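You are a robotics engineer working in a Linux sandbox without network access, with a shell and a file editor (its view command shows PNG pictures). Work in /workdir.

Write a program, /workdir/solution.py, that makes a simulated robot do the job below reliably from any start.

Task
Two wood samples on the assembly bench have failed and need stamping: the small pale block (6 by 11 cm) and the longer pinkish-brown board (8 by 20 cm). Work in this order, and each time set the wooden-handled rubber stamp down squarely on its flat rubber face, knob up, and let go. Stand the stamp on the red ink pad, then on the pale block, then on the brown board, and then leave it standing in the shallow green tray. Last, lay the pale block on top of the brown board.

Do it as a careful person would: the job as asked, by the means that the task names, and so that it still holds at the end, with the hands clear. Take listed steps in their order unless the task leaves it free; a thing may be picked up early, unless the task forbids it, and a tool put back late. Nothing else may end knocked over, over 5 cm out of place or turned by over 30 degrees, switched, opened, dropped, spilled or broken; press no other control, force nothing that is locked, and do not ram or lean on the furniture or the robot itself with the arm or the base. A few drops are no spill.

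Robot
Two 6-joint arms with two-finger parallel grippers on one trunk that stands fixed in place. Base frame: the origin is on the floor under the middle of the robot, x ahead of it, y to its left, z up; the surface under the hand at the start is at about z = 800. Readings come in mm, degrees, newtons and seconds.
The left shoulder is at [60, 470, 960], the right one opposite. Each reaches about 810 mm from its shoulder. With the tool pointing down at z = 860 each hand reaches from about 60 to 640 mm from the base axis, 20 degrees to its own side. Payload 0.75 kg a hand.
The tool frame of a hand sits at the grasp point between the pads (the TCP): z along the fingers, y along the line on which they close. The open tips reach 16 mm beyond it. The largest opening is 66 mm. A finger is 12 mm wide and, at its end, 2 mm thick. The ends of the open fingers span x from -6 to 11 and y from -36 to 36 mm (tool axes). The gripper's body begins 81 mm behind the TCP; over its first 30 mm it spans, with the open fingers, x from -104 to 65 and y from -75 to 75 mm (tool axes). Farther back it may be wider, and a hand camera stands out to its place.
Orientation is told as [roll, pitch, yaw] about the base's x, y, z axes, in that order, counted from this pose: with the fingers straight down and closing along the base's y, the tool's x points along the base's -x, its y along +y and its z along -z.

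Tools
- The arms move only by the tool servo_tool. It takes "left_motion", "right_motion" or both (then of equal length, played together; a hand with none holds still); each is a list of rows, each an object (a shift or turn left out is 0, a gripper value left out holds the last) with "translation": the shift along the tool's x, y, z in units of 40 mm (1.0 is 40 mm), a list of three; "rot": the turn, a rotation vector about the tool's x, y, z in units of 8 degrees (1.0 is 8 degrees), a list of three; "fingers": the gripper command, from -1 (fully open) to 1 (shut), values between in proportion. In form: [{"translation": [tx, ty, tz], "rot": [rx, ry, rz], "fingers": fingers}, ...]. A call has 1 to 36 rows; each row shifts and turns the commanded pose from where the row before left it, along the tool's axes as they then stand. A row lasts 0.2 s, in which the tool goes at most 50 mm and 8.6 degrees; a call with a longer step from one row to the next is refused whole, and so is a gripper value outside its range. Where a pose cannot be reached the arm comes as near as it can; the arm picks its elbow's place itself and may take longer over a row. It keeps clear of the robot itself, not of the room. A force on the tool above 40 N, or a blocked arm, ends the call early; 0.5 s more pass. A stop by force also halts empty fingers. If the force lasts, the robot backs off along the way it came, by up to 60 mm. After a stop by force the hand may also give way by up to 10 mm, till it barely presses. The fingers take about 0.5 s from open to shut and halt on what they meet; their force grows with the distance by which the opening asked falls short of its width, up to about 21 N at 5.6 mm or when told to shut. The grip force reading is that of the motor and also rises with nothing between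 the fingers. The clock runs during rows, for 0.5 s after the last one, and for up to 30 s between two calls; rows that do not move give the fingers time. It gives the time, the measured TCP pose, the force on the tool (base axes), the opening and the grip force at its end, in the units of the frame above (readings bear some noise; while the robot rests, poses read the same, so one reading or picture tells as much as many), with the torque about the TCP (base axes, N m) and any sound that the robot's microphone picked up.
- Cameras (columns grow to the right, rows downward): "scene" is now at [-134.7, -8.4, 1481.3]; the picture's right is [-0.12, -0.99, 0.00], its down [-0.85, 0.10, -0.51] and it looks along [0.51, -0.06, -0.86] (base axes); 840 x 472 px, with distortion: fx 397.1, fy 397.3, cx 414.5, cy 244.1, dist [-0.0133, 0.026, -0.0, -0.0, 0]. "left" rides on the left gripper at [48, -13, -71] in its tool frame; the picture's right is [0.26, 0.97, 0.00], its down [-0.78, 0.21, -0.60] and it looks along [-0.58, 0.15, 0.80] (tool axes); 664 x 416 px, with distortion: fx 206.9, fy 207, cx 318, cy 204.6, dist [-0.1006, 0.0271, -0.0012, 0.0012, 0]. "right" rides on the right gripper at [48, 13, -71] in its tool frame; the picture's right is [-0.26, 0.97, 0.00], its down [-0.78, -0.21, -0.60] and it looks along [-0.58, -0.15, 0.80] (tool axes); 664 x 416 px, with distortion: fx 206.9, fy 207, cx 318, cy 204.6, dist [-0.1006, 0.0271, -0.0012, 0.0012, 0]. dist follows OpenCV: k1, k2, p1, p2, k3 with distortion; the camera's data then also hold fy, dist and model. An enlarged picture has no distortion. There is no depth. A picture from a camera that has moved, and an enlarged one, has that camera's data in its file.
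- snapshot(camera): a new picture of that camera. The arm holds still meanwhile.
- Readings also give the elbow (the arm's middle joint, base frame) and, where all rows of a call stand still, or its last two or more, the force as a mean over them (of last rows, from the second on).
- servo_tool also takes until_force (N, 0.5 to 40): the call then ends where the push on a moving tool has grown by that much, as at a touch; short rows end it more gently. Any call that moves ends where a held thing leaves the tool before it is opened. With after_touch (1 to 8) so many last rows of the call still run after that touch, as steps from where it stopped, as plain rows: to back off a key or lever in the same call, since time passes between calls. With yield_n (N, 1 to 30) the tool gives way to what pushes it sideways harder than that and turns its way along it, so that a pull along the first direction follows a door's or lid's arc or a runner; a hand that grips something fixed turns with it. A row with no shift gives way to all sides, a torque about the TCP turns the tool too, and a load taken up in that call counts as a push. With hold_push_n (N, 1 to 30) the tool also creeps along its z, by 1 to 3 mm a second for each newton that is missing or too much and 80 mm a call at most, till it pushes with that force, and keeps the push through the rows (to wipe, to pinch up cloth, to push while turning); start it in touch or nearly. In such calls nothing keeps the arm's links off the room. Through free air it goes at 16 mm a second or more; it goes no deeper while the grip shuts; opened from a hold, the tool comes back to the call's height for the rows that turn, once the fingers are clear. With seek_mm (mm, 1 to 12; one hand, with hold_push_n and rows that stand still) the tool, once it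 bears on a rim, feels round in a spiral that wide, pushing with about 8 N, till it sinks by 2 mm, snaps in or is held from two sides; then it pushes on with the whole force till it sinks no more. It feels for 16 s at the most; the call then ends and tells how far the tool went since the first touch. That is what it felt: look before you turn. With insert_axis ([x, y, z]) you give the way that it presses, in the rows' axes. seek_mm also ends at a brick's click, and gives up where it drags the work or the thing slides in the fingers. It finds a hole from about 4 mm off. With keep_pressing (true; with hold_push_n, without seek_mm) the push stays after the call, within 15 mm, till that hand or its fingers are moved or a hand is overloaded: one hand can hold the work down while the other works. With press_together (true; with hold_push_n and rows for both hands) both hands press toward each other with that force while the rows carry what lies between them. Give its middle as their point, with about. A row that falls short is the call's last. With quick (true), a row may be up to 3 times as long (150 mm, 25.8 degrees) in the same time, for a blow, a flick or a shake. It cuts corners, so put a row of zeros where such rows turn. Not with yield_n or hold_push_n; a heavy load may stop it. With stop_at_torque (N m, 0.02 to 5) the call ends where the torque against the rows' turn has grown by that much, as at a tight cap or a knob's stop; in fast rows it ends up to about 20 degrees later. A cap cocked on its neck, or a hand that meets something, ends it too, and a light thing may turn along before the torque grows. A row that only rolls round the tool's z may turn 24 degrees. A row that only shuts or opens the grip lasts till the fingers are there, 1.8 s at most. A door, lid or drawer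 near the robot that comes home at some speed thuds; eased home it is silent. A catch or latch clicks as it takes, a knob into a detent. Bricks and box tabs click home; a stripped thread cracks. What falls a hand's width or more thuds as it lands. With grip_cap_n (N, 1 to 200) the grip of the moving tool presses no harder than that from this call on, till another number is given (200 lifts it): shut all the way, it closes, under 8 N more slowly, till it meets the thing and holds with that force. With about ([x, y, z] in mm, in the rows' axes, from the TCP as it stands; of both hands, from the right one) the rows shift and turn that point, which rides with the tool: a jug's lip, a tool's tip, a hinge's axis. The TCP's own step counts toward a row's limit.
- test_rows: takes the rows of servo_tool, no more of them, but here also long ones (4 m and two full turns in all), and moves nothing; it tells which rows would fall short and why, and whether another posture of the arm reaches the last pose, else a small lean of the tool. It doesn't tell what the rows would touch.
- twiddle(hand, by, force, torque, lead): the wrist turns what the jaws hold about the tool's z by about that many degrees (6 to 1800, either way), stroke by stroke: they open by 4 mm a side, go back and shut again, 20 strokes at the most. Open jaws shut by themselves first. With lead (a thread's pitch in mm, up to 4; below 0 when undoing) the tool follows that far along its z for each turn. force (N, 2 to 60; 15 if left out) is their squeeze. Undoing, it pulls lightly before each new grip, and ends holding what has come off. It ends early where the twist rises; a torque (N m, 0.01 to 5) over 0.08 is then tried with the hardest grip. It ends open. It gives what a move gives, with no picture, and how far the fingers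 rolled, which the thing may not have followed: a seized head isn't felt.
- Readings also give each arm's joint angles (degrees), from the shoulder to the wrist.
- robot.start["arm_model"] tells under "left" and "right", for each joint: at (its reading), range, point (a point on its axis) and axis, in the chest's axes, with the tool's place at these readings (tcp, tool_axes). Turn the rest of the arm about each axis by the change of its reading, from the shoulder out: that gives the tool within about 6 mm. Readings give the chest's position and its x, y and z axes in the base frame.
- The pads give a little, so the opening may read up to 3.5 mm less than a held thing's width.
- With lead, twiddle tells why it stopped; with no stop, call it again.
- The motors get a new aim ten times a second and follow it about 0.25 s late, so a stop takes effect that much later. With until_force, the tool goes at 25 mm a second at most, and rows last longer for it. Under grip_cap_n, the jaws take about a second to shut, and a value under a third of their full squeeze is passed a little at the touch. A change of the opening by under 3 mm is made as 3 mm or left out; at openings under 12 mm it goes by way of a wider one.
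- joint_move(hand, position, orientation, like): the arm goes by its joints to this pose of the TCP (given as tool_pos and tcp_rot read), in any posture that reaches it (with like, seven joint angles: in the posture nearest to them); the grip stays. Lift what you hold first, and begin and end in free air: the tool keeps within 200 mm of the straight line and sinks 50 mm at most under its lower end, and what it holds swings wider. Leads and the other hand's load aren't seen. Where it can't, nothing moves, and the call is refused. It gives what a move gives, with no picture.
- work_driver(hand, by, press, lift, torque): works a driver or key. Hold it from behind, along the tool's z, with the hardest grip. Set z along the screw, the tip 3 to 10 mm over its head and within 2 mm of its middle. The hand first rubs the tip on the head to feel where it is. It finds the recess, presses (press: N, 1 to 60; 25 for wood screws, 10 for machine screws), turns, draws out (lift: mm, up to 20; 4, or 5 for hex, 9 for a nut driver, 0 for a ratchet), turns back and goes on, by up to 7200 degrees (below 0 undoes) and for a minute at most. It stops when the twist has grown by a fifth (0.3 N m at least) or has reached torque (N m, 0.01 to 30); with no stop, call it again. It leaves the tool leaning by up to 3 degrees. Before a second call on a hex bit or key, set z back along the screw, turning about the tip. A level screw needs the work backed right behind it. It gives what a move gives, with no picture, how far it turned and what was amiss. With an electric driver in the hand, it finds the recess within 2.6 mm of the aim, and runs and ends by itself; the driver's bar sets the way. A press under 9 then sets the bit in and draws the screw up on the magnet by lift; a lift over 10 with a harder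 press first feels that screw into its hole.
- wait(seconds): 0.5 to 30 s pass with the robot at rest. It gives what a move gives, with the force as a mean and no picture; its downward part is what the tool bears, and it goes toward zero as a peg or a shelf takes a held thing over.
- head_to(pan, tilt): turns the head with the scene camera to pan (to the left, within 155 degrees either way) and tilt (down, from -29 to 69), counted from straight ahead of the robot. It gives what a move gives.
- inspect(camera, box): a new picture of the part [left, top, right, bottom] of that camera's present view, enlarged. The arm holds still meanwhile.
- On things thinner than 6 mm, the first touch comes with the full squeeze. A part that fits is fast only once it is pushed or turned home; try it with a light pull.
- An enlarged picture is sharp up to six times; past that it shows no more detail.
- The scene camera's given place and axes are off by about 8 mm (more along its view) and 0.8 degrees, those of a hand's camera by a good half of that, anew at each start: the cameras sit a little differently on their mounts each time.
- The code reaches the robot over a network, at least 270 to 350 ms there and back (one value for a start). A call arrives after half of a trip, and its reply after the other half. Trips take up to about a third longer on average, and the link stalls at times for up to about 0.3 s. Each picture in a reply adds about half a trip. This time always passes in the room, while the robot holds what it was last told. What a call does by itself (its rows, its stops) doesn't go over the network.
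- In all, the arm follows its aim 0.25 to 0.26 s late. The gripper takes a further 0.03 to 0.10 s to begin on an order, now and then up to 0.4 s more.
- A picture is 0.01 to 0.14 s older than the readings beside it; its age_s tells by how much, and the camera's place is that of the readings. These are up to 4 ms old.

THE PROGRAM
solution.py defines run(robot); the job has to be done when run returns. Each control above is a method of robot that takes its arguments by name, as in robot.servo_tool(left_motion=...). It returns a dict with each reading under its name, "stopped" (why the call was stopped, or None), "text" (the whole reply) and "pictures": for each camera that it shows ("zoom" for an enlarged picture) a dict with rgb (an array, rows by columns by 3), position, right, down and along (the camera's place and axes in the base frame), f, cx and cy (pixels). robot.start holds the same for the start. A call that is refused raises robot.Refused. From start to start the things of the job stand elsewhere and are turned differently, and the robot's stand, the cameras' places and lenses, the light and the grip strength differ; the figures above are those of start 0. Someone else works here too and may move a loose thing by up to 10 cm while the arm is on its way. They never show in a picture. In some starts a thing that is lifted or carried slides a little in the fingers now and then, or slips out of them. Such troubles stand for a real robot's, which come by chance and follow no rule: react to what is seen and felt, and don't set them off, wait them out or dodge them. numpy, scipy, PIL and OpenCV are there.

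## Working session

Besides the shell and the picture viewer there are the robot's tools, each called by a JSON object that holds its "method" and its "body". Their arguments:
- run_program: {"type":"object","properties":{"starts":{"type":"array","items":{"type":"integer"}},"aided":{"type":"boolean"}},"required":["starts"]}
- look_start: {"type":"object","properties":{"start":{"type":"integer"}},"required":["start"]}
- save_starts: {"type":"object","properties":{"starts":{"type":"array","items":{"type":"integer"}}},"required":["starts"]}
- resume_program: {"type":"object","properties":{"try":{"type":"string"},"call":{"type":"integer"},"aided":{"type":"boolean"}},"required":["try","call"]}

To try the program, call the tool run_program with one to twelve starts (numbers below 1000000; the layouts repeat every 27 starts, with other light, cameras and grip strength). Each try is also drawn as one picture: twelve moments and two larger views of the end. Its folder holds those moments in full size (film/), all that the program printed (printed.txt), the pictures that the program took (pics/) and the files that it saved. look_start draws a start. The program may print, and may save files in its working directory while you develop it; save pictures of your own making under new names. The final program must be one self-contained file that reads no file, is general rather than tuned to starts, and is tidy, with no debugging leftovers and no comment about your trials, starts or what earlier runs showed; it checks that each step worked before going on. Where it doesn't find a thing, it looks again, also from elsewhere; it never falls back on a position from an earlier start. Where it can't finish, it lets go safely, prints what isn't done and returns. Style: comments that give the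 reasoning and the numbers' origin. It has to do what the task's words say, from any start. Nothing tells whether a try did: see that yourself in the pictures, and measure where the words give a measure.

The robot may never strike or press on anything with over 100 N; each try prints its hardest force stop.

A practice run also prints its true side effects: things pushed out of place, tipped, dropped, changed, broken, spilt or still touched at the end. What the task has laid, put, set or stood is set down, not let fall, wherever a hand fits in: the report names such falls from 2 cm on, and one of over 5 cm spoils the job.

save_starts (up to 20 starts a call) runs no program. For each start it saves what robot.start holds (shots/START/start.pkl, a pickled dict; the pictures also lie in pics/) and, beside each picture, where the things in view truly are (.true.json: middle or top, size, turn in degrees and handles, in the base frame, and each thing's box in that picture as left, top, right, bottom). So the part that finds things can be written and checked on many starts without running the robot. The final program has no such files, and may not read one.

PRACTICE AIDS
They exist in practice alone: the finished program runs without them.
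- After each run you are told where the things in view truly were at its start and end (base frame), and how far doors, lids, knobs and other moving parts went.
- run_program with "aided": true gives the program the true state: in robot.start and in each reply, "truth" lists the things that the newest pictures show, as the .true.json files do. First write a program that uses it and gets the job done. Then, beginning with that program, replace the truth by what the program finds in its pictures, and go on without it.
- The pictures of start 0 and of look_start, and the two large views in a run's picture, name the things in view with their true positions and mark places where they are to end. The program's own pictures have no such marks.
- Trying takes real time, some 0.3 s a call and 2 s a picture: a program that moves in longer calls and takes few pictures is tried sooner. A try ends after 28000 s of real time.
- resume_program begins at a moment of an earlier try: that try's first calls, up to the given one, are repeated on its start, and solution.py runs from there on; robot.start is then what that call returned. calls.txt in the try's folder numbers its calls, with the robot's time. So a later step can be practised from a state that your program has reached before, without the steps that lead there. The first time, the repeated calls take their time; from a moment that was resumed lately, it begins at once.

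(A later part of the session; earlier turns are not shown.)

{"method": "run_program", "body": {"starts": [100,101,102,103,104,105,106,107]}}

```text
start 100: the program ran to its end; ended at 1201 s after 570 calls; force stops 0; side effects: none; picture: runs/011_start100/film.png
truly, at the start (base frame, mm): rubber stamp middle [459.0, -13.0, 839.0], turned -14.0 degrees; ink pad top [580.0, -42.0, 814.0], turned -2.0 degrees; ash test piece middle [448.0, 88.0, 809.0], turned 151.0 degrees; walnut sample board middle [400.0, -92.0, 815.0], turned 0.0 degrees; kit tray top [548.0, -230.0, 804.0], turned 177.0 degrees; ink pad middle [581.0, -6.0, 808.0], turned -2.0 degrees; kit tray middle [548.0, -230.0, 815.0], turned 177.0 degrees; abrasives drawer middle [440.0, 145.0, 668.0], slid to 0.0 (shut 0.0, open 312.0); stool leg middle [550.0, -420.0, 814.0], turned -90.0 degrees
truly, at the end (base frame, mm): rubber stamp middle [550.0, -230.0, 843.0], turned -3.0 degrees; ink pad top [580.0, -42.0, 814.0], turned -2.0 degrees; ash test piece middle [401.0, -93.0, 839.0], turned 180.0 degrees; walnut sample board middle [400.0, -92.0, 815.0], turned 0.0 degrees; kit tray top [548.0, -230.0, 804.0], turned 177.0 degrees; stool leg middle [550.0, -420.0, 814.0], turned -90.0 degrees; carpenter pencil middle [525.0, 627.0, 803.0], turned -92.0 degrees
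truly, parts that move: abrasives drawer slides from 0 (shut) to 312 (open) mm: 0 at the start, 0 to 0 on the way, 0 at the end; clamps drawer slides from 0 (shut) to 312 (open) mm: 0 at the start, 0 to 0 on the way, 0 at the end; palm sander run button slides from 0 (shut) to 5 (open) mm: -0 at the start, -0 to -0 on the way, -0 at the end; palm sander pad turns from 0 (shut) to 360 (open) degrees: 0 at the start, 0 to 0 on the way, 0 at the end; cordless driver direction slider slides from 0 (shut) to 12 (open) mm: -0 at the start, -0 to -0 on the way, -0 at the end; cordless driver trigger slides from 0 (shut) to 5 (open) mm: -0 at the start, -0 to -0 on the way, -0 at the end; moisture meter power button slides from 0 (shut) to 5 (open) mm: -0 at the start, -0 to -0 on the way, -0 at the end
stamp to pale block: the pale block has been moved out of this grip's reach
stamp to green tray: the stamp isn't to be seen where it was
stamp to green tray: the stamp isn't to be seen where it was
stamp to green tray: the green tray keeps moving
stamp to green tray: the stamp isn't to be seen where it was
stamp to green tray: the green tray has been moved out of this grip's reach
pale block to brown board: no hand can bring the pale block to the brown board
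pale block to brown board: no hand can bring the pale block to the brown board
pale block to brown board: no hand can bring the pale block to the brown board
pale block to brown board: no hand can bring the pale block to the brown board
pale block to brown board: no hand can bring the pale block to the brown board
pale block to brown board: no hand can bring the pale block to the brown board
pale block to brown board: no hand can bring the pale block to the brown board
pale block to brown board: no hand can bring the pale block to the brown board
Not done: stamp on green tray
Not done: pale block on brown board

start 101: the program ran to its end; ended at 922 s after 489 calls; force stops 0; side effects: none; picture: runs/011_start101/film.png
truly, at the start (base frame, mm): rubber stamp middle [483.0, -110.0, 839.0], turned 24.0 degrees; ink pad top [585.0, -148.0, 814.0], turned -69.0 degrees; ash test piece middle [352.0, 96.0, 809.0], turned -113.0 degrees; walnut sample board middle [417.0, -199.0, 815.0], turned 2.0 degrees; kit tray top [527.0, -320.0, 804.0], turned -7.0 degrees; kit tray middle [527.0, -320.0, 815.0], turned -7.0 degrees; stool leg middle [550.0, -520.0, 814.0], turned -90.0 degrees; ink pad middle [619.0, -135.0, 808.0], turned -69.0 degrees; abrasives drawer middle [440.0, 45.0, 668.0], slid to 0.0 (shut 0.0, open 312.0); stool leg middle [600.0, -520.0, 814.0], turned -90.0 degrees; stool leg middle [650.0, -520.0, 814.0], turned -90.0 degrees; clamps drawer middle [440.0, -485.0, 668.0], slid to 0.0 (shut 0.0, open 312.0); moisture meter power button middle [620.0, 334.0, 836.0], slid to -0.0 (shut 0.0, open 5.0); moisture meter middle [620.0, 356.0, 814.0], turned 0.0 degrees
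truly, at the end (base frame, mm): rubber stamp middle [535.0, -330.0, 843.0], turned 175.0 degrees; ink pad top [585.0, -148.0, 814.0], turned -69.0 degrees; ash test piece middle [418.0, -199.0, 839.0], turned -178.0 degrees; walnut sample board middle [417.0, -199.0, 815.0], turned 2.0 degrees; kit tray top [527.0, -320.0, 804.0], turned -7.0 degrees; carpenter pencil middle [525.0, 527.0, 803.0], turned -92.0 degrees; stool leg middle [550.0, -520.0, 814.0], turned -90.0 degrees; kit tray middle [527.0, -320.0, 815.0], turned -7.0 degrees
truly, parts that move: abrasives drawer slides from 0 (shut) to 312 (open) mm: 0 at the start, 0 to 0 on the way, 0 at the end; clamps drawer slides from 0 (shut) to 312 (open) mm: 0 at the start, 0 to 0 on the way, 0 at the end; moisture meter power button slides from 0 (shut) to 5 (open) mm: -0 at the start, -0 to -0 on the way, -0 at the end; palm sander run button slides from 0 (shut) to 5 (open) mm: -0 at the start, -0 to -0 on the way, -0 at the end; palm sander pad turns from 0 (shut) to 360 (open) degrees: 0 at the start, 0 to 0 on the way, 0 at the end; cordless driver trigger slides from 0 (shut) to 5 (open) mm: -0 at the start, -0 to -0 on the way, -0 at the end; cordless driver direction slider slides from 0 (shut) to 12 (open) mm: -0 at the start, -0 to -0 on the way, -0 at the end; bits drawer slides from 0 (shut) to 312 (open) mm: 0 at the start, 0 to 0 on the way, 0 at the end
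stamp to green tray: the green tray is nowhere to be seen
stamp to green tray: the green tray is nowhere to be seen
stamp to green tray: the green tray is nowhere to be seen
stamp to green tray: the stamp didn't touch down at the expected height
stamp to green tray: the stamp isn't to be seen where it was
stamp to green tray: the green tray is nowhere to be seen

start 102: the program ran to its end; ended at 727 s after 380 calls; force stops 1, the hardest at 44 N; side effects: none; picture: runs/011_start102/film.png
truly, at the start (base frame, mm): rubber stamp middle [480.0, 281.0, 839.0], turned -87.0 degrees; ink pad top [640.0, 243.0, 814.0], turned -176.0 degrees; ash test piece middle [346.0, 331.0, 809.0], turned 142.0 degrees; walnut sample board middle [350.0, 102.0, 815.0], turned 0.0 degrees; kit tray top [399.0, -65.0, 804.0], turned 125.0 degrees; kit tray middle [399.0, -65.0, 815.0], turned 125.0 degrees; carpenter pencil middle [475.0, 527.0, 803.0], turned -92.0 degrees; palm sander run button middle [738.0, 40.0, 900.0], slid to -0.0 (shut 0.0, open 5.0); ink pad middle [642.0, 207.0, 808.0], turned -176.0 degrees; sander battery middle [780.0, 40.0, 934.0], turned -90.0 degrees; moisture meter power button middle [570.0, 632.0, 836.0], slid to -0.0 (shut 0.0, open 5.0)
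truly, at the end (base frame, mm): rubber stamp middle [386.0, -74.0, 843.0], turned -55.0 degrees; ink pad top [640.0, 243.0, 814.0], turned -176.0 degrees; ash test piece middle [350.0, 99.0, 839.0], turned 180.0 degrees; walnut sample board middle [350.0, 102.0, 815.0], turned 0.0 degrees; kit tray top [399.0, -65.0, 804.0], turned 126.0 degrees; carpenter pencil middle [475.0, 527.0, 803.0], turned -92.0 degrees; stool leg middle [500.0, -520.0, 814.0], turned -90.0 degrees; stool leg middle [551.0, -520.0, 814.0], turned -90.0 degrees
truly, parts that move: palm sander run button slides from 0 (shut) to 5 (open) mm: -0 at the start, -0 to -0 on the way, -0 at the end; moisture meter power button slides from 0 (shut) to 5 (open) mm: -0 at the start, -0 to -0 on the way, -0 at the end; clamps drawer slides from 0 (shut) to 312 (open) mm: 0 at the start, 0 to 0 on the way, 0 at the end; bits drawer slides from 0 (shut) to 312 (open) mm: 0 at the start, 0 to 0 on the way, 0 at the end; cordless driver trigger slides from 0 (shut) to 5 (open) mm: -0 at the start, -0 to -0 on the way, -0 at the end; abrasives drawer slides from 0 (shut) to 312 (open) mm: 0 at the start, 0 to 0 on the way, 0 at the end; cordless driver direction slider slides from 0 (shut) to 12 (open) mm: -0 at the start, -0 to -0 on the way, -0 at the end; palm sander pad turns from 0 (shut) to 360 (open) degrees: 0 at the start, 0 to 0 on the way, 0 at the end
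stamp to green tray: the green tray is nowhere to be seen
pale block to brown board: the right arm stopped: stopped in row 1 (right hand): the force on the tool passed its limit at 44 N (the readings are from after the stop); the commanded pose is now the measured one
Not done: pale block on brown board

start 103: the program ran to its end; ended at 2241 s after 838 calls; force stops 0; side effects: none; picture: runs/011_start103/film.png
truly, at the start (base frame, mm): rubber stamp middle [412.0, 251.0, 839.0], turned 28.0 degrees; ink pad top [636.0, 217.0, 814.0], turned 61.0 degrees; ash test piece middle [429.0, 370.0, 809.0], turned 33.0 degrees; walnut sample board middle [302.0, 159.0, 815.0], turned 101.0 degrees; kit tray top [426.0, -62.0, 804.0], turned 97.0 degrees; kit tray middle [426.0, -62.0, 815.0], turned 97.0 degrees; carpenter pencil middle [475.0, 627.0, 803.0], turned -92.0 degrees; ink pad middle [604.0, 234.0, 808.0], turned 61.0 degrees; moisture meter power button middle [570.0, 679.0, 836.0], slid to -0.0 (shut 0.0, open 5.0)
truly, at the end (base frame, mm): rubber stamp middle [425.0, -63.0, 843.0], turned 97.0 degrees; ink pad top [636.0, 217.0, 814.0], turned 61.0 degrees; ash test piece middle [301.0, 158.0, 839.0], turned -79.0 degrees; walnut sample board middle [302.0, 159.0, 815.0], turned 101.0 degrees; kit tray top [426.0, -62.0, 804.0], turned 97.0 degrees; stool leg middle [500.0, -420.0, 814.0], turned -90.0 degrees; carpenter pencil middle [475.0, 627.0, 803.0], turned -92.0 degrees; stool leg middle [550.0, -420.0, 814.0], turned -90.0 degrees
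truly, parts that move: moisture meter power button slides from 0 (shut) to 5 (open) mm: -0 at the start, -0 to -0 on the way, -0 at the end; abrasives drawer slides from 0 (shut) to 312 (open) mm: 0 at the start, 0 to 0 on the way, 0 at the end; palm sander run button slides from 0 (shut) to 5 (open) mm: -0 at the start, -0 to -0 on the way, -0 at the end; cordless driver trigger slides from 0 (shut) to 5 (open) mm: -0 at the start, -0 to -0 on the way, -0 at the end; palm sander pad turns from 0 (shut) to 360 (open) degrees: 0 at the start, 0 to 0 on the way, 0 at the end; cordless driver direction slider slides from 0 (shut) to 12 (open) mm: -0 at the start, -0 to -0 on the way, -0 at the end; bits drawer slides from 0 (shut) to 312 (open) mm: 0 at the start, 0 to 0 on the way, 0 at the end; clamps drawer slides from 0 (shut) to 312 (open) mm: 0 at the start, 0 to 0 on the way, 0 at the end
stamp to green tray: the green tray is nowhere to be seen
stamp to green tray: the green tray is nowhere to be seen
stamp to green tray: the green tray is nowhere to be seen
stamp to green tray: the green tray is nowhere to be seen
stamp to green tray: the green tray is nowhere to be seen
stamp to green tray: the green tray is nowhere to be seen
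stamp to green tray: the green tray is nowhere to be seen
pale block to brown board: the pale block isn't to be seen where it was
pale block to brown board: the pale block isn't to be seen where it was
pale block to brown board: the pale block isn't to be seen where it was
pale block to brown board: no hand can bring the pale block to the brown board
pale block to brown board: no hand can bring the pale block to the brown board
pale block to brown board: the pale block isn't to be seen where it was
pale block to brown board: the pale block isn't to be seen where it was
pale block to brown board: the pale block isn't to be seen where it was
Not done: stamp on green tray
Not done: pale block on brown board

start 104: the program ran to its end; ended at 1228 s after 498 calls; force stops 0; side effects: none; picture: runs/011_start104/film.png
truly, at the start (base frame, mm): rubber stamp middle [430.0, 232.0, 839.0], turned 3.0 degrees; ink pad top [646.0, 66.0, 814.0], turned 7.0 degrees; ash test piece middle [311.0, 393.0, 809.0], turned -14.0 degrees; walnut sample board middle [288.0, 137.0, 815.0], turned -75.0 degrees; kit tray top [430.0, -100.0, 804.0], turned -145.0 degrees; kit tray middle [430.0, -100.0, 815.0], turned -145.0 degrees; carpenter pencil middle [475.0, 627.0, 803.0], turned -92.0 degrees; ink pad middle [641.0, 102.0, 808.0], turned 7.0 degrees; moisture meter power button middle [570.0, 665.0, 836.0], slid to -0.0 (shut 0.0, open 5.0); moisture meter middle [570.0, 687.0, 814.0], turned 0.0 degrees; palm sander run button middle [738.0, 140.0, 900.0], slid to -0.0 (shut 0.0, open 5.0)
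truly, at the end (base frame, mm): rubber stamp middle [394.0, -124.0, 843.0], turned 35.0 degrees; ink pad top [646.0, 66.0, 814.0], turned 7.0 degrees; ash test piece middle [286.0, 136.0, 839.0], turned -75.0 degrees; walnut sample board middle [288.0, 137.0, 815.0], turned -75.0 degrees; kit tray top [430.0, -100.0, 804.0], turned -145.0 degrees; stool leg middle [500.0, -420.0, 814.0], turned -90.0 degrees; carpenter pencil middle [475.0, 627.0, 803.0], turned -92.0 degrees; stool leg middle [550.0, -420.0, 814.0], turned -90.0 degrees
truly, parts that move: moisture meter power button slides from 0 (shut) to 5 (open) mm: -0 at the start, -0 to -0 on the way, -0 at the end; palm sander run button slides from 0 (shut) to 5 (open) mm: -0 at the start, -0 to -0 on the way, -0 at the end; abrasives drawer slides from 0 (shut) to 312 (open) mm: 0 at the start, 0 to 0 on the way, 0 at the end; cordless driver trigger slides from 0 (shut) to 5 (open) mm: -0 at the start, -0 to -0 on the way, -0 at the end; cordless driver direction slider slides from 0 (shut) to 12 (open) mm: -0 at the start, -0 to -0 on the way, -0 at the end; palm sander pad turns from 0 (shut) to 360 (open) degrees: 0 at the start, 0 to 0 on the way, 0 at the end; bits drawer slides from 0 (shut) to 312 (open) mm: 0 at the start, 0 to 0 on the way, 0 at the end
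pale block to brown board: no hand can bring the pale block to the brown board
pale block to brown board: no hand can bring the pale block to the brown board
pale block to brown board: no hand can bring the pale block to the brown board
pale block to brown board: no hand can bring the pale block to the brown board
pale block to brown board: no hand can bring the pale block to the brown board
pale block to brown board: no hand can bring the pale block to the brown board
pale block to brown board: no hand can bring the pale block to the brown board
pale block to brown board: no hand can bring the pale block to the brown board
Not done: stamp on green tray
Not done: pale block on brown board

start 105: the program ran to its end; ended at 772 s after 344 calls; force stops 0; side effects: none; picture: runs/011_start105/film.png
truly, at the start (base frame, mm): rubber stamp middle [463.0, -29.0, 839.0], turned 156.0 degrees; ink pad top [588.0, -19.0, 814.0], turned 170.0 degrees; ash test piece middle [380.0, 54.0, 809.0], turned -15.0 degrees; walnut sample board middle [340.0, -182.0, 815.0], turned 88.0 degrees; kit tray top [502.0, -214.0, 804.0], turned -176.0 degrees; kit tray middle [502.0, -214.0, 815.0], turned -176.0 degrees; ink pad middle [582.0, -55.0, 808.0], turned 170.0 degrees; abrasives drawer middle [440.0, 145.0, 668.0], slid to 0.0 (shut 0.0, open 312.0); stool leg middle [550.0, -420.0, 814.0], turned -90.0 degrees; stool leg middle [600.0, -420.0, 814.0], turned -90.0 degrees; stool leg middle [650.0, -420.0, 814.0], turned -90.0 degrees; clamps drawer middle [440.0, -385.0, 668.0], slid to 0.0 (shut 0.0, open 312.0); moisture meter power button middle [620.0, 400.0, 836.0], slid to -0.0 (shut 0.0, open 5.0)
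truly, at the end (base frame, mm): rubber stamp middle [478.0, -216.0, 843.0], turned 4.0 degrees; ink pad top [588.0, -19.0, 814.0], turned 170.0 degrees; ash test piece middle [339.0, -183.0, 839.0], turned 87.0 degrees; walnut sample board middle [340.0, -182.0, 815.0], turned 88.0 degrees; kit tray top [502.0, -214.0, 804.0], turned -176.0 degrees; stool leg middle [550.0, -420.0, 814.0], turned -90.0 degrees
truly, parts that move: abrasives drawer slides from 0 (shut) to 312 (open) mm: 0 at the start, 0 to 0 on the way, 0 at the end; clamps drawer slides from 0 (shut) to 312 (open) mm: 0 at the start, 0 to 0 on the way, 0 at the end; moisture meter power button slides from 0 (shut) to 5 (open) mm: -0 at the start, -0 to -0 on the way, -0 at the end; palm sander run button slides from 0 (shut) to 5 (open) mm: -0 at the start, -0 to -0 on the way, -0 at the end; palm sander pad turns from 0 (shut) to 360 (open) degrees: 0 at the start, 0 to 0 on the way, 0 at the end; cordless driver trigger slides from 0 (shut) to 5 (open) mm: -0 at the start, -0 to -0 on the way, -0 at the end; cordless driver direction slider slides from 0 (shut) to 12 (open) mm: -0 at the start, -0 to -0 on the way, -0 at the end
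pale block to brown board: the pale block isn't to be seen where it was
pale block to brown board: no hand can bring the pale block to the brown board
pale block to brown board: no hand can bring the pale block to the brown board
pale block to brown board: no hand can bring the pale block to the brown board
pale block to brown board: no hand can bring the pale block to the brown board
pale block to brown board: no hand can bring the pale block to the brown board
pale block to brown board: no hand can bring the pale block to the brown board
pale block to brown board: no hand can bring the pale block to the brown board
Not done: stamp on green tray
Not done: pale block on brown board

start 106: the program ran to its end; ended at 765 s after 418 calls; force stops 0; side effects: none; picture: runs/011_start106/film.png
truly, at the start (base frame, mm): rubber stamp middle [373.0, 93.0, 839.0], turned 36.0 degrees; ink pad top [613.0, 80.0, 814.0], turned 110.0 degrees; ash test piece middle [427.0, 278.0, 809.0], turned 56.0 degrees; walnut sample board middle [350.0, 1.0, 815.0], turned 0.0 degrees; kit tray top [402.0, -143.0, 804.0], turned -159.0 degrees; kit tray middle [402.0, -143.0, 815.0], turned -159.0 degrees; ink pad middle [579.0, 68.0, 808.0], turned 110.0 degrees; moisture meter power button middle [570.0, 531.0, 836.0], slid to -0.0 (shut 0.0, open 5.0); palm sander run button middle [738.0, 190.0, 900.0], slid to -0.0 (shut 0.0, open 5.0); moisture meter middle [570.0, 553.0, 814.0], turned 0.0 degrees; sander battery middle [780.0, 190.0, 934.0], turned -90.0 degrees; cordless driver trigger middle [797.0, 360.0, 948.0], slid to -0.0 (shut 0.0, open 5.0)
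truly, at the end (base frame, mm): rubber stamp middle [404.0, -145.0, 843.0], turned -160.0 degrees; ink pad top [613.0, 80.0, 814.0], turned 110.0 degrees; ash test piece middle [323.0, 184.0, 809.0], turned 49.0 degrees; walnut sample board middle [350.0, 1.0, 815.0], turned 0.0 degrees; kit tray top [402.0, -143.0, 804.0], turned -159.0 degrees; stool leg middle [500.0, -370.0, 814.0], turned -90.0 degrees; carpenter pencil middle [475.0, 677.0, 803.0], turned -92.0 degrees; moisture meter power button middle [570.0, 531.0, 836.0], slid to -0.0 (shut 0.0, open 5.0); stool leg middle [550.0, -370.0, 814.0], turned -90.0 degrees
truly, parts that move: moisture meter power button slides from 0 (shut) to 5 (open) mm: -0 at the start, -0 to -0 on the way, -0 at the end; palm sander run button slides from 0 (shut) to 5 (open) mm: -0 at the start, -0 to -0 on the way, -0 at the end; cordless driver trigger slides from 0 (shut) to 5 (open) mm: -0 at the start, -0 to -0 on the way, -0 at the end; abrasives drawer slides from 0 (shut) to 312 (open) mm: 0 at the start, 0 to 0 on the way, 0 at the end; palm sander pad turns from 0 (shut) to 360 (open) degrees: 0 at the start, 0 to 0 on the way, 0 at the end; cordless driver direction slider slides from 0 (shut) to 12 (open) mm: -0 at the start, -0 to -0 on the way, -0 at the end; clamps drawer slides from 0 (shut) to 312 (open) mm: 0 at the start, 0 to 0 on the way, 0 at the end
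pale block to brown board: the brown board can't be seen with the pale block in hand
pale block to brown board: the brown board can't be seen with the pale block in hand
pale block to brown board: the brown board can't be seen with the pale block in hand
pale block to brown board: the brown board can't be seen with the pale block in hand
pale block to brown board: the brown board can't be seen with the pale block in hand
pale block to brown board: the brown board can't be seen with the pale block in hand
pale block to brown board: the brown board can't be seen with the pale block in hand
pale block to brown board: the left arm stopped: stopped in row 5 (left hand): the held thing left the tool; the commanded pose is now the measured one
Not done: pale block on brown board

start 107: the program ran to its end; ended at 593 s after 359 calls; force stops 0; side effects: none; picture: runs/011_start107/film.png
truly, at the start (base frame, mm): rubber stamp middle [462.0, 147.0, 839.0], turned -170.0 degrees; ink pad top [595.0, 129.0, 814.0], turned -178.0 degrees; ash test piece middle [340.0, 99.0, 809.0], turned -2.0 degrees; walnut sample board middle [396.0, -15.0, 815.0], turned 0.0 degrees; kit tray top [513.0, -170.0, 804.0], turned -4.0 degrees; kit tray middle [513.0, -170.0, 815.0], turned -4.0 degrees; carpenter pencil middle [475.0, 577.0, 803.0], turned -92.0 degrees; ink pad middle [596.0, 93.0, 808.0], turned -178.0 degrees; moisture meter power button middle [616.0, 515.0, 836.0], slid to -0.0 (shut 0.0, open 5.0); moisture meter middle [616.0, 537.0, 814.0], turned 0.0 degrees; beech dowel middle [670.0, 610.0, 805.0], turned -80.0 degrees; stool leg middle [500.0, -470.0, 814.0], turned -90.0 degrees
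truly, at the end (base frame, mm): rubber stamp middle [512.0, -171.0, 843.0], turned 175.0 degrees; ink pad top [595.0, 129.0, 814.0], turned -178.0 degrees; ash test piece middle [369.0, 183.0, 809.0], turned 19.0 degrees; walnut sample board middle [396.0, -15.0, 815.0], turned 0.0 degrees; kit tray top [513.0, -170.0, 804.0], turned -4.0 degrees; carpenter pencil middle [475.0, 577.0, 803.0], turned -92.0 degrees; stool leg middle [500.0, -470.0, 814.0], turned -90.0 degrees; stool leg middle [550.0, -470.0, 814.0], turned -90.0 degrees
truly, parts that move: moisture meter power button slides from 0 (shut) to 5 (open) mm: -0 at the start, -0 to -0 on the way, -0 at the end; clamps drawer slides from 0 (shut) to 312 (open) mm: 0 at the start, 0 to 0 on the way, 0 at the end; abrasives drawer slides from 0 (shut) to 312 (open) mm: 0 at the start, 0 to 0 on the way, 0 at the end; palm sander run button slides from 0 (shut) to 5 (open) mm: -0 at the start, -0 to -0 on the way, -0 at the end; cordless driver trigger slides from 0 (shut) to 5 (open) mm: -0 at the start, -0 to -0 on the way, -0 at the end; palm sander pad turns from 0 (shut) to 360 (open) degrees: 0 at the start, 0 to 0 on the way, 0 at the end; cordless driver direction slider slides from 0 (shut) to 12 (open) mm: -0 at the start, -0 to -0 on the way, -0 at the end
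pale block to brown board: the pale block isn't to be seen where it was
pale block to brown board: the brown board can't be seen with the pale block in hand
pale block to brown board: the left arm stopped: stopped in row 5 (left hand): the held thing left the tool; the commanded pose is now the measured one
pale block to brown board: the brown board can't be seen with the pale block in hand
pale block to brown board: the brown board can't be seen with the pale block in hand
pale block to brown board: the brown board can't be seen with the pale block in hand
pale block to brown board: the brown board can't be seen with the pale block in hand
pale block to brown board: the brown board can't be seen with the pale block in hand
Not done: pale block on brown board
```

```bash
cd /workdir; for s in 100 101 102 103 104 105 106 107; do echo "== $s"; grep -E "^survey|^level|^mount" runs/011_start$s/log.txt | head -13 | awk '/^survey/{printf "%s %s | ", $3 ~ /\(/ ? $2 : $3, $NF; next}{print}' | cut -c1-200; echo; done; grep -vE "move|lower|dump" runs/011_start104/log.txt | sed -n '14,110p' | cut -c1-130
```

```text
== 100
mount left [ 3.2  1.6  1.6  0.1  0.  -0.2] 1.0
mount right [ 4.8  1.6 -5.7  0.2  0.1 -0.4] 0.99
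tray 0.92 | pad 0.8 | board 0.95 | block 0.96 | stamp 0.89 | level 2 [ 0.   0.  -3.2 -0.4 -0.4  0. ] [np.float64(4.657886316493773), np.float64(1.819120120147545)]
tray 0.81 | pad 0.83 | board 0.95 | block 0.97 | stamp 0.81 | 

== 101
mount left [ 1.9 -2.3 -4.3 -0.1 -0.   0.1] 1.0
mount right [-0.9  2.1 -0.8 -0.3 -0.   0.4] 1.0
tray 0.9 | pad 0.74 | board 0.97 | block 0.98 | stamp 0.92 | level 2 [0.  0.  0.2 0.6 0.1 0. ] [np.float64(0.7464046103368673), np.float64(-1.2364967693173412)]
tray 0.77 | pad 0.74 | board 0.94 | block 0.96 | stamp 0.82 | 

== 102
mount left [ 7.   0.7 -1.8  0.  -0.  -0. ] 1.0
mount right [ 2.4 -1.8 -3.5  0.2  0.1 -0.4] 1.0
tray 0.91 | pad 0.82 | board 0.94 | block 0.89 | stamp 0.89 | level 2 [ 0.   0.   8.1 -0.2  0.7  0. ] [np.float64(-8.359712554380963), np.float64(-7.848368121225576)]
tray 0.76 | pad 0.82 | board 0.94 | block 0.87 | stamp 0.68 | 

== 103
mount left [ 1.9  0.5  1.3  0.1 -0.  -0.1] 1.0
mount right [ 2.7  2.9  3.6  0.1  0.  -0.1] 1.0
tray 0.78 | pad 0.78 | board 0.98 | block 0.94 | stamp 0.9 | level 2 [ 0.   0.   7.8 -0.5  0.2  0. ] [np.float64(-7.045746344078793), np.float64(-8.565291710128122)]
tray 0.67 | pad 0.78 | board 0.97 | block 0.89 | stamp 0.85 | 

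== 104
mount left [ 0.6 -2.2  1.8 -0.1 -0.   0.3] 0.99
mount right [ 0.8  2.5 -2.2  0.   0.  -0.1] 1.0
tray 0.85 | pad 0.85 | board 0.99 | block 0.87 | stamp 0.93 | level 2 [ 0.   0.  -2.8 -0.1  0.4 -0. ] [np.float64(3.217194451898081), np.float64(2.3135629777304985)]
tray 0.79 | pad 0.95 | board 0.96 | block 0.87 | stamp 0.87 | 

== 105
mount left [-0.5 -3.2  0.3  0.   0.   0. ] 1.0
mount right [-1.2 -2.8  6.   0.1 -0.  -0.2] 0.99
tray 0.83 | pad 0.79 | board 0.93 | block 0.96 | stamp 0.92 | level 2 [ 0.   0.   5.9 -0.6 -0.4 -0. ] [np.float64(-4.557026543545362), np.float64(-7.3092826980561085)]
tray 0.84 | pad 0.88 | board 0.84 | block 0.97 | stamp 0.89 | 

== 106
mount left [ 4.9 -2.3  2.8 -0.1 -0.   0.2] 1.0
mount right [-3.4  0.8  4.9 -0.1  0.   0.1] 0.96
tray 0.89 | pad 0.85 | board 0.94 | block 0.96 | stamp 0.93 | level 2 [ 0.   0.  10.  -0.1  0.   0. ] [np.float64(-6.393788450086049), np.float64(-13.55782293866173)]
tray 0.89 | pad 0.86 | board 0.91 | block 0.93 | stamp 0.8 | 

== 107
mount left [-2.  -2.4  1.7 -0.2  0.   0.3] 1.0
mount right [-3.4 -1.2  1.3  0.   0.  -0. ] 1.0
tray 0.94 | pad 0.89 | board 0.98 | block 0.95 | stamp 0.9 | level 2 [ 0.   0.  17.   0.1  0.1 -0. ] [np.float64(-16.96931290649775), np.float64(-17.081527868708918)]
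tray 0.78 | pad 0.89 | board 0.93 | block 0.96 | stamp 0.74 | 

  look left True error [-9.4 -5.1  1.2 -0.8  0.   0.6] q [ 0.2 -9.3 94.8 -0.  95.1  0.2]
  look right True error [-10.3  -5.8   1.1   0.1  -0.1  -1.4] q [ 58.   49.4  25.9   0.  105.7  57.8]
plan stamp ink pad left 10.6 (420.6 227.0 863.9 yaw 109.5 tilt 130.0) (625.3 59.0 877.9 yaw 124.4 tilt 130.0)
  look left True error [-7.2 -4.7  0.9 -0.5  0.1  1.3] q [   9.8    8.2  128.2   74.4   43.5 -119.5]
  sight stamp [ 0.4 -1.8 -0.7  0.1 -0.  -1.5] 0.95 1.00 tint [29.4 48.1]
  look left True error [-7.  -4.7  0.6 -0.5  0.2  1.3] q [  16.7   18.3  123.    82.1   39.7 -125.1]
  sight stamp [-0.7  1.   0.2  0.   0.   0.1] 0.91 1.00 tint [33.5 47.7]
  grasp miss [-0.5  1.4 -3. ]
  look left True error [-7.1 -5.1  0.7 -0.4  0.2  1.4] q [  16.4   17.7  123.4   82.9   39.9 -125.6]
  sight stamp [ 0.1 -0.1  0.2  0.6  0.1 -0. ] 0.94 0.97 tint [33.3 47.9]
  grasp miss [1.7 0.8 0.3]
  width 29.0
   FORCE [-23.4, 12.5, -0.3]
  look left True error [-7.8 -5.2  1.5 -0.7  0.5  0.9] q [ 29.4  50.8  52.3  37.8  36.6 -50.8]
  held stamp [ 0.2  0.1  0.2 -0.7 -0.6  0. ] 0.90 0.79 28.9
  sight ink pad [0.3 0.2 0.  0.  0.  0.7] 0.80 0.23 tint [36.  0.]
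  look left True error [-7.7 -4.6  1.6 -0.7  0.4  1.1] q [ 26.3  36.9  78.7  52.7  28.6 -69.3]
  held stamp [ 0.8 -0.8 -0.1 -0.6 -0.3  2.2] 0.85 0.82 28.9
  sight ink pad [-0.5  0.9 -0.1  0.   0.   0.5] 0.95 0.28 tint [21.3 33.8]
   FORCE [-24.2, 13.1, -0.7]
  look left True error [-7.7 -5.6  1.8 -0.6  0.5  1. ] q [ 29.6  53.2  50.6  37.2  37.3 -51.3]
  held stamp [-0.2 -0.1 -0.1 -0.2  0.2  0.2] 0.75 0.82 28.9
  sight ink pad [ 0.5 -0.5  0.2  0.   0.1 -0.4] 0.81 0.40 tint [32.6  9.6]
  place miss [  2.    2.4 -10.4   0.4  -0.6  -0.2]
  look left True error [-7.8 -5.5  1.5 -0.7  0.4  1.1] q [ 26.9  41.7  67.3  44.1  35.6 -62. ]
  sight stamp [-1.9  0.7  0.3 -0.   0.  -3.1] 0.87 1.00 tint [32.4 49.3]
  sight ink pad [-3.6  2.2  1.9  0.  -0.1  0.2] 0.87 0.65 tint [34.  18.1]
  room 7.107089804058454
plan stamp pale block left 5.8 (624.2 59.1 878.5 yaw 136.0 tilt 137.0) (301.5 387.0 882.0 yaw -74.4 tilt 137.0)
  look left True error [-8.4 -5.3  1.2 -0.9  0.4  0.9] q [ 32.2  40.3  66.3  15.3  32.6 -23.2]
  sight stamp [ 1.4 -1.  -1.8 -0.2 -0.1  1.1] 0.86 1.00 tint [32.5 48.9]
  look left True error [-8.4 -6.1  0.7 -0.9  0.2  0.8] q [ 33.6  53.4  49.6  11.   35.1 -16.9]
  sight stamp [-0.3 -0.4 -1.8 -0.2 -0.1 -0.8] 0.97 1.00 tint [32.3 46.9]
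  grasp miss [ 0.1  1.2 -0.5]
  width 27.4
  look left True error [-11.2  -7.   -1.   -0.8  -0.    1.1] q [ 36.2  12.6 116.6 -25.7  88.3 151.9]
  held stamp [ 0.4 -0.7 -0.4 -1.   0.4  0. ] 0.95 0.77 27.4
  sight pale block [-0.2 -0.3  0.1  0.  -0.   0.1] 0.80 0.28 tint [ 9.3 17.9]
  look left True error [-11.3  -7.   -0.7  -0.8  -0.1   1.1] q [ 36.2  15.3 117.3 -26.6  85.6 153.6]
  held stamp [ 0.   0.8 -0.1  0.6 -0.1 -0.9] 0.96 0.77 27.4
  sight pale block [ 0.1 -0.2  0.3  0.   0.  -0.1] 0.80 0.36 tint [12.6 26.3]
  place miss [ 0.  -1.9 -8.1 -0.5  0.2  0.7]
  look left True error [-11.1  -6.7  -1.2  -0.8  -0.    1. ] q [ 39.6  16.3 106.9 -23.5  95.5 152.5]
  sight stamp [-0.1  0.2 -0.7 -0.3  0.1  1.2] 0.94 1.00 tint [15.7 37.5]
  sight pale block [ 0.2  0.2  0.2 -0.   0.1 -0. ] 0.79 0.58 tint [13.6 26.3]
  room 13.143361637911568
plan stamp brown board left 0.3 (303.2 389.0 881.2 yaw -178.3 tilt 165.1) (279.4 128.9 893.6 yaw 119.9 tilt 165.0)
  look left True error [-10.4  -5.9   0.9  -0.9   0.2   1. ] q [ 22.1 -23.8 138.9  -7.6  52.2  26.5]
  sight stamp [ 2.6  0.6 -1.9  1.1  0.1  1.9] 0.80 1.00 tint [25.4 39.9]
  look left True error [-10.1  -5.6   0.5  -0.8   0.2   1.1] q [ 22.7 -12.4 143.  -13.4  37.2  35. ]
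  sight stamp [-0.6 -0.4 -0.6  0.7  0.2 -2.2] 0.87 1.00 tint [27.1 48.7]
  grasp miss [-0.2  0.3 -3.2]
  look left True error [-10.2  -5.7   0.6  -0.8   0.1   1.1] q [ 22.2 -14.  143.4 -11.8  37.2  31.3]
  sight stamp [-0.1 -0.2 -0.7  0.6  0.3 -0.2] 0.87 1.00 tint [27.  46.6]
  grasp miss [-0.3  0.5  2.4]
  width 29.3
  look left True error [-9.8 -5.8  1.4 -0.7  0.4  1.1] q [ 55.    6.6 112.9   2.1  46.   -7.3]
  held stamp [-0.7 -0.2 -0.3 -0.1  1.2  0.6] 0.93 0.70 29.3
  sight brown board [-0.  -0.1  0.4  0.1 -0.   0.1] 0.99 0.39 tint [10.3 13.4]
  look left True error [-10.   -6.    0.9  -0.6   0.4   1. ] q [ 55.8   6.3 114.5  -0.4  43.   -5.4]
  held stamp [-0.2  0.1  0.3 -0.2 -0.2 -0.6] 0.88 0.70 29.3
  sight brown board [-0.1 -0.1  0.4  0.1 -0.  -0. ] 0.96 0.37 tint [10.9  9.3]
  place miss [ -0.2   0.3 -10.2   0.2   0.5   0.8]
  look left True error [-10.   -5.9   1.1  -0.7   0.5   0.9] q [ 55.9  -0.8 113.2  -0.2  51.4  -4.7]
  sight stamp [-0.8  0.3 -0.7 -0.2  0.2 -0.3] 0.85 1.00 tint [29.  40.5]
  sight brown board [ 0.2  0.3 -0.1  0.   0.1 -0.2] 1.00 0.64 tint [9.9 8.6]
  room 24.877094025652863
plan stamp green tray right 1.8 (279.4 129.2 893.6 yaw -105.4 tilt 145.2) (420.5 -107.2 868.0 yaw -175.1 tilt 145.0)
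  look right True error [-12.8  -7.1   2.9   0.4   1.1  -0.9] q [ 67.2  32.9  71.7   7.9  41.3 -13.5]
  sight stamp [-0.3  2.   0.2  0.1  0.3  0.3] 0.94 1.00 tint [24.7 48.8]
  look right True error [-13.4  -6.5   1.7   0.2   1.1  -0.9] q [ 67.8  43.6  62.1   6.1  39.5 -11.8]
  sight stamp [-0.4 -0.3  1.3 -0.1  0.3 -0.3] 0.87 1.00 tint [25.4 50. ]
  grasp miss [ 1.2  0.8 -3.6]
  look right True error [-12.9  -6.9   1.1   0.4   1.   -0.8] q [ 67.8  43.1  61.9   6.3  40.4 -11.5]
  sight stamp [ 0.3 -0.4  0.8 -0.1  0.2  0.2] 0.93 1.00 tint [25.8 50.8]
  grasp miss [3.2 0.8 1.3]
  width 29.1
  look right True error [-10.7  -5.4   1.    1.   -0.2  -1. ] q [ 54.2  23.4  93.8 -39.2  44.3  72.8]
  held stamp [-2.   0.4  0.1  0.2 -0.6  0.6] 0.99 0.79 29.1
  sight green tray [-0.1 -0.1 -0.5  0.  -0.1 -0.1] 0.92 0.45 tint [ 0.  12.8]
  look right True error [-10.5  -5.7   0.9   1.   -0.1  -0.9] q [ 53.9  26.9  94.2 -39.6  42.1  74.8]
  held stamp [-0.1  0.   0.1 -0.  -0.5 -0.4] 0.95 0.79 29.1
  sight green tray [-2.3 -0.2  0.4 -0.1 -0.  -0.2] 0.75 0.41 tint [-0.8 15.8]
  place miss [-2.9 -0.5 -9.5 -0.3  0.5  0.3]
  look right True error [-10.6  -5.5   1.1   1.   -0.2  -1. ] q [ 57.4  19.9  96.9 -36.6  48.5  73.9]
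  sight stamp [ 1.3 -0.1 -0.5 -0.1 -0.2 -0.5] 0.82 1.00 tint [17.6 55.3]
  sight green tray [ 2.  -0.7 -0.3  0.3 -0.1  0.2] 0.77 0.68 tint [-30.7  21.6]
  room 31.089518874876852
plan pale block brown board left 1.8 (304.3 386.5 819.2 yaw 165.5 tilt 179.9) (279.4 127.8 848.9 yaw 104.8 tilt 179.9)
  look left True error [-10.2  -5.8   0.8  -0.6   0.1   1.1] q [ 17.9  -5.2 133.9  -1.   51.1   3. ]
  sight pale block [ 0.3  0.2 -0.2  0.2  0.3 -0.1] 0.98 1.00 tint [-0.3  6.2]
  look left True error [-9.9 -5.9  0.3 -0.6  0.1  1.1] q [ 17.8   0.4 136.3  -1.4  43.8   2.9]
  sight pale block [ 0.1 -0.1 -0.1  0.2  0.4 -0.1] 0.96 1.00 tint [0.5 7. ]
  grasp miss [-0.5  0.4  1.7]
  width 59.1
  look left True error [-9.2 -6.3  0.1 -0.6  0.2  1.1] q [ 42.8  17.5 105.7   0.   57.7 -33.3]
  held pale block [-1.4 -0.2  0.5 -0.4  0.5 -0. ] 0.90 0.77 59.1
```

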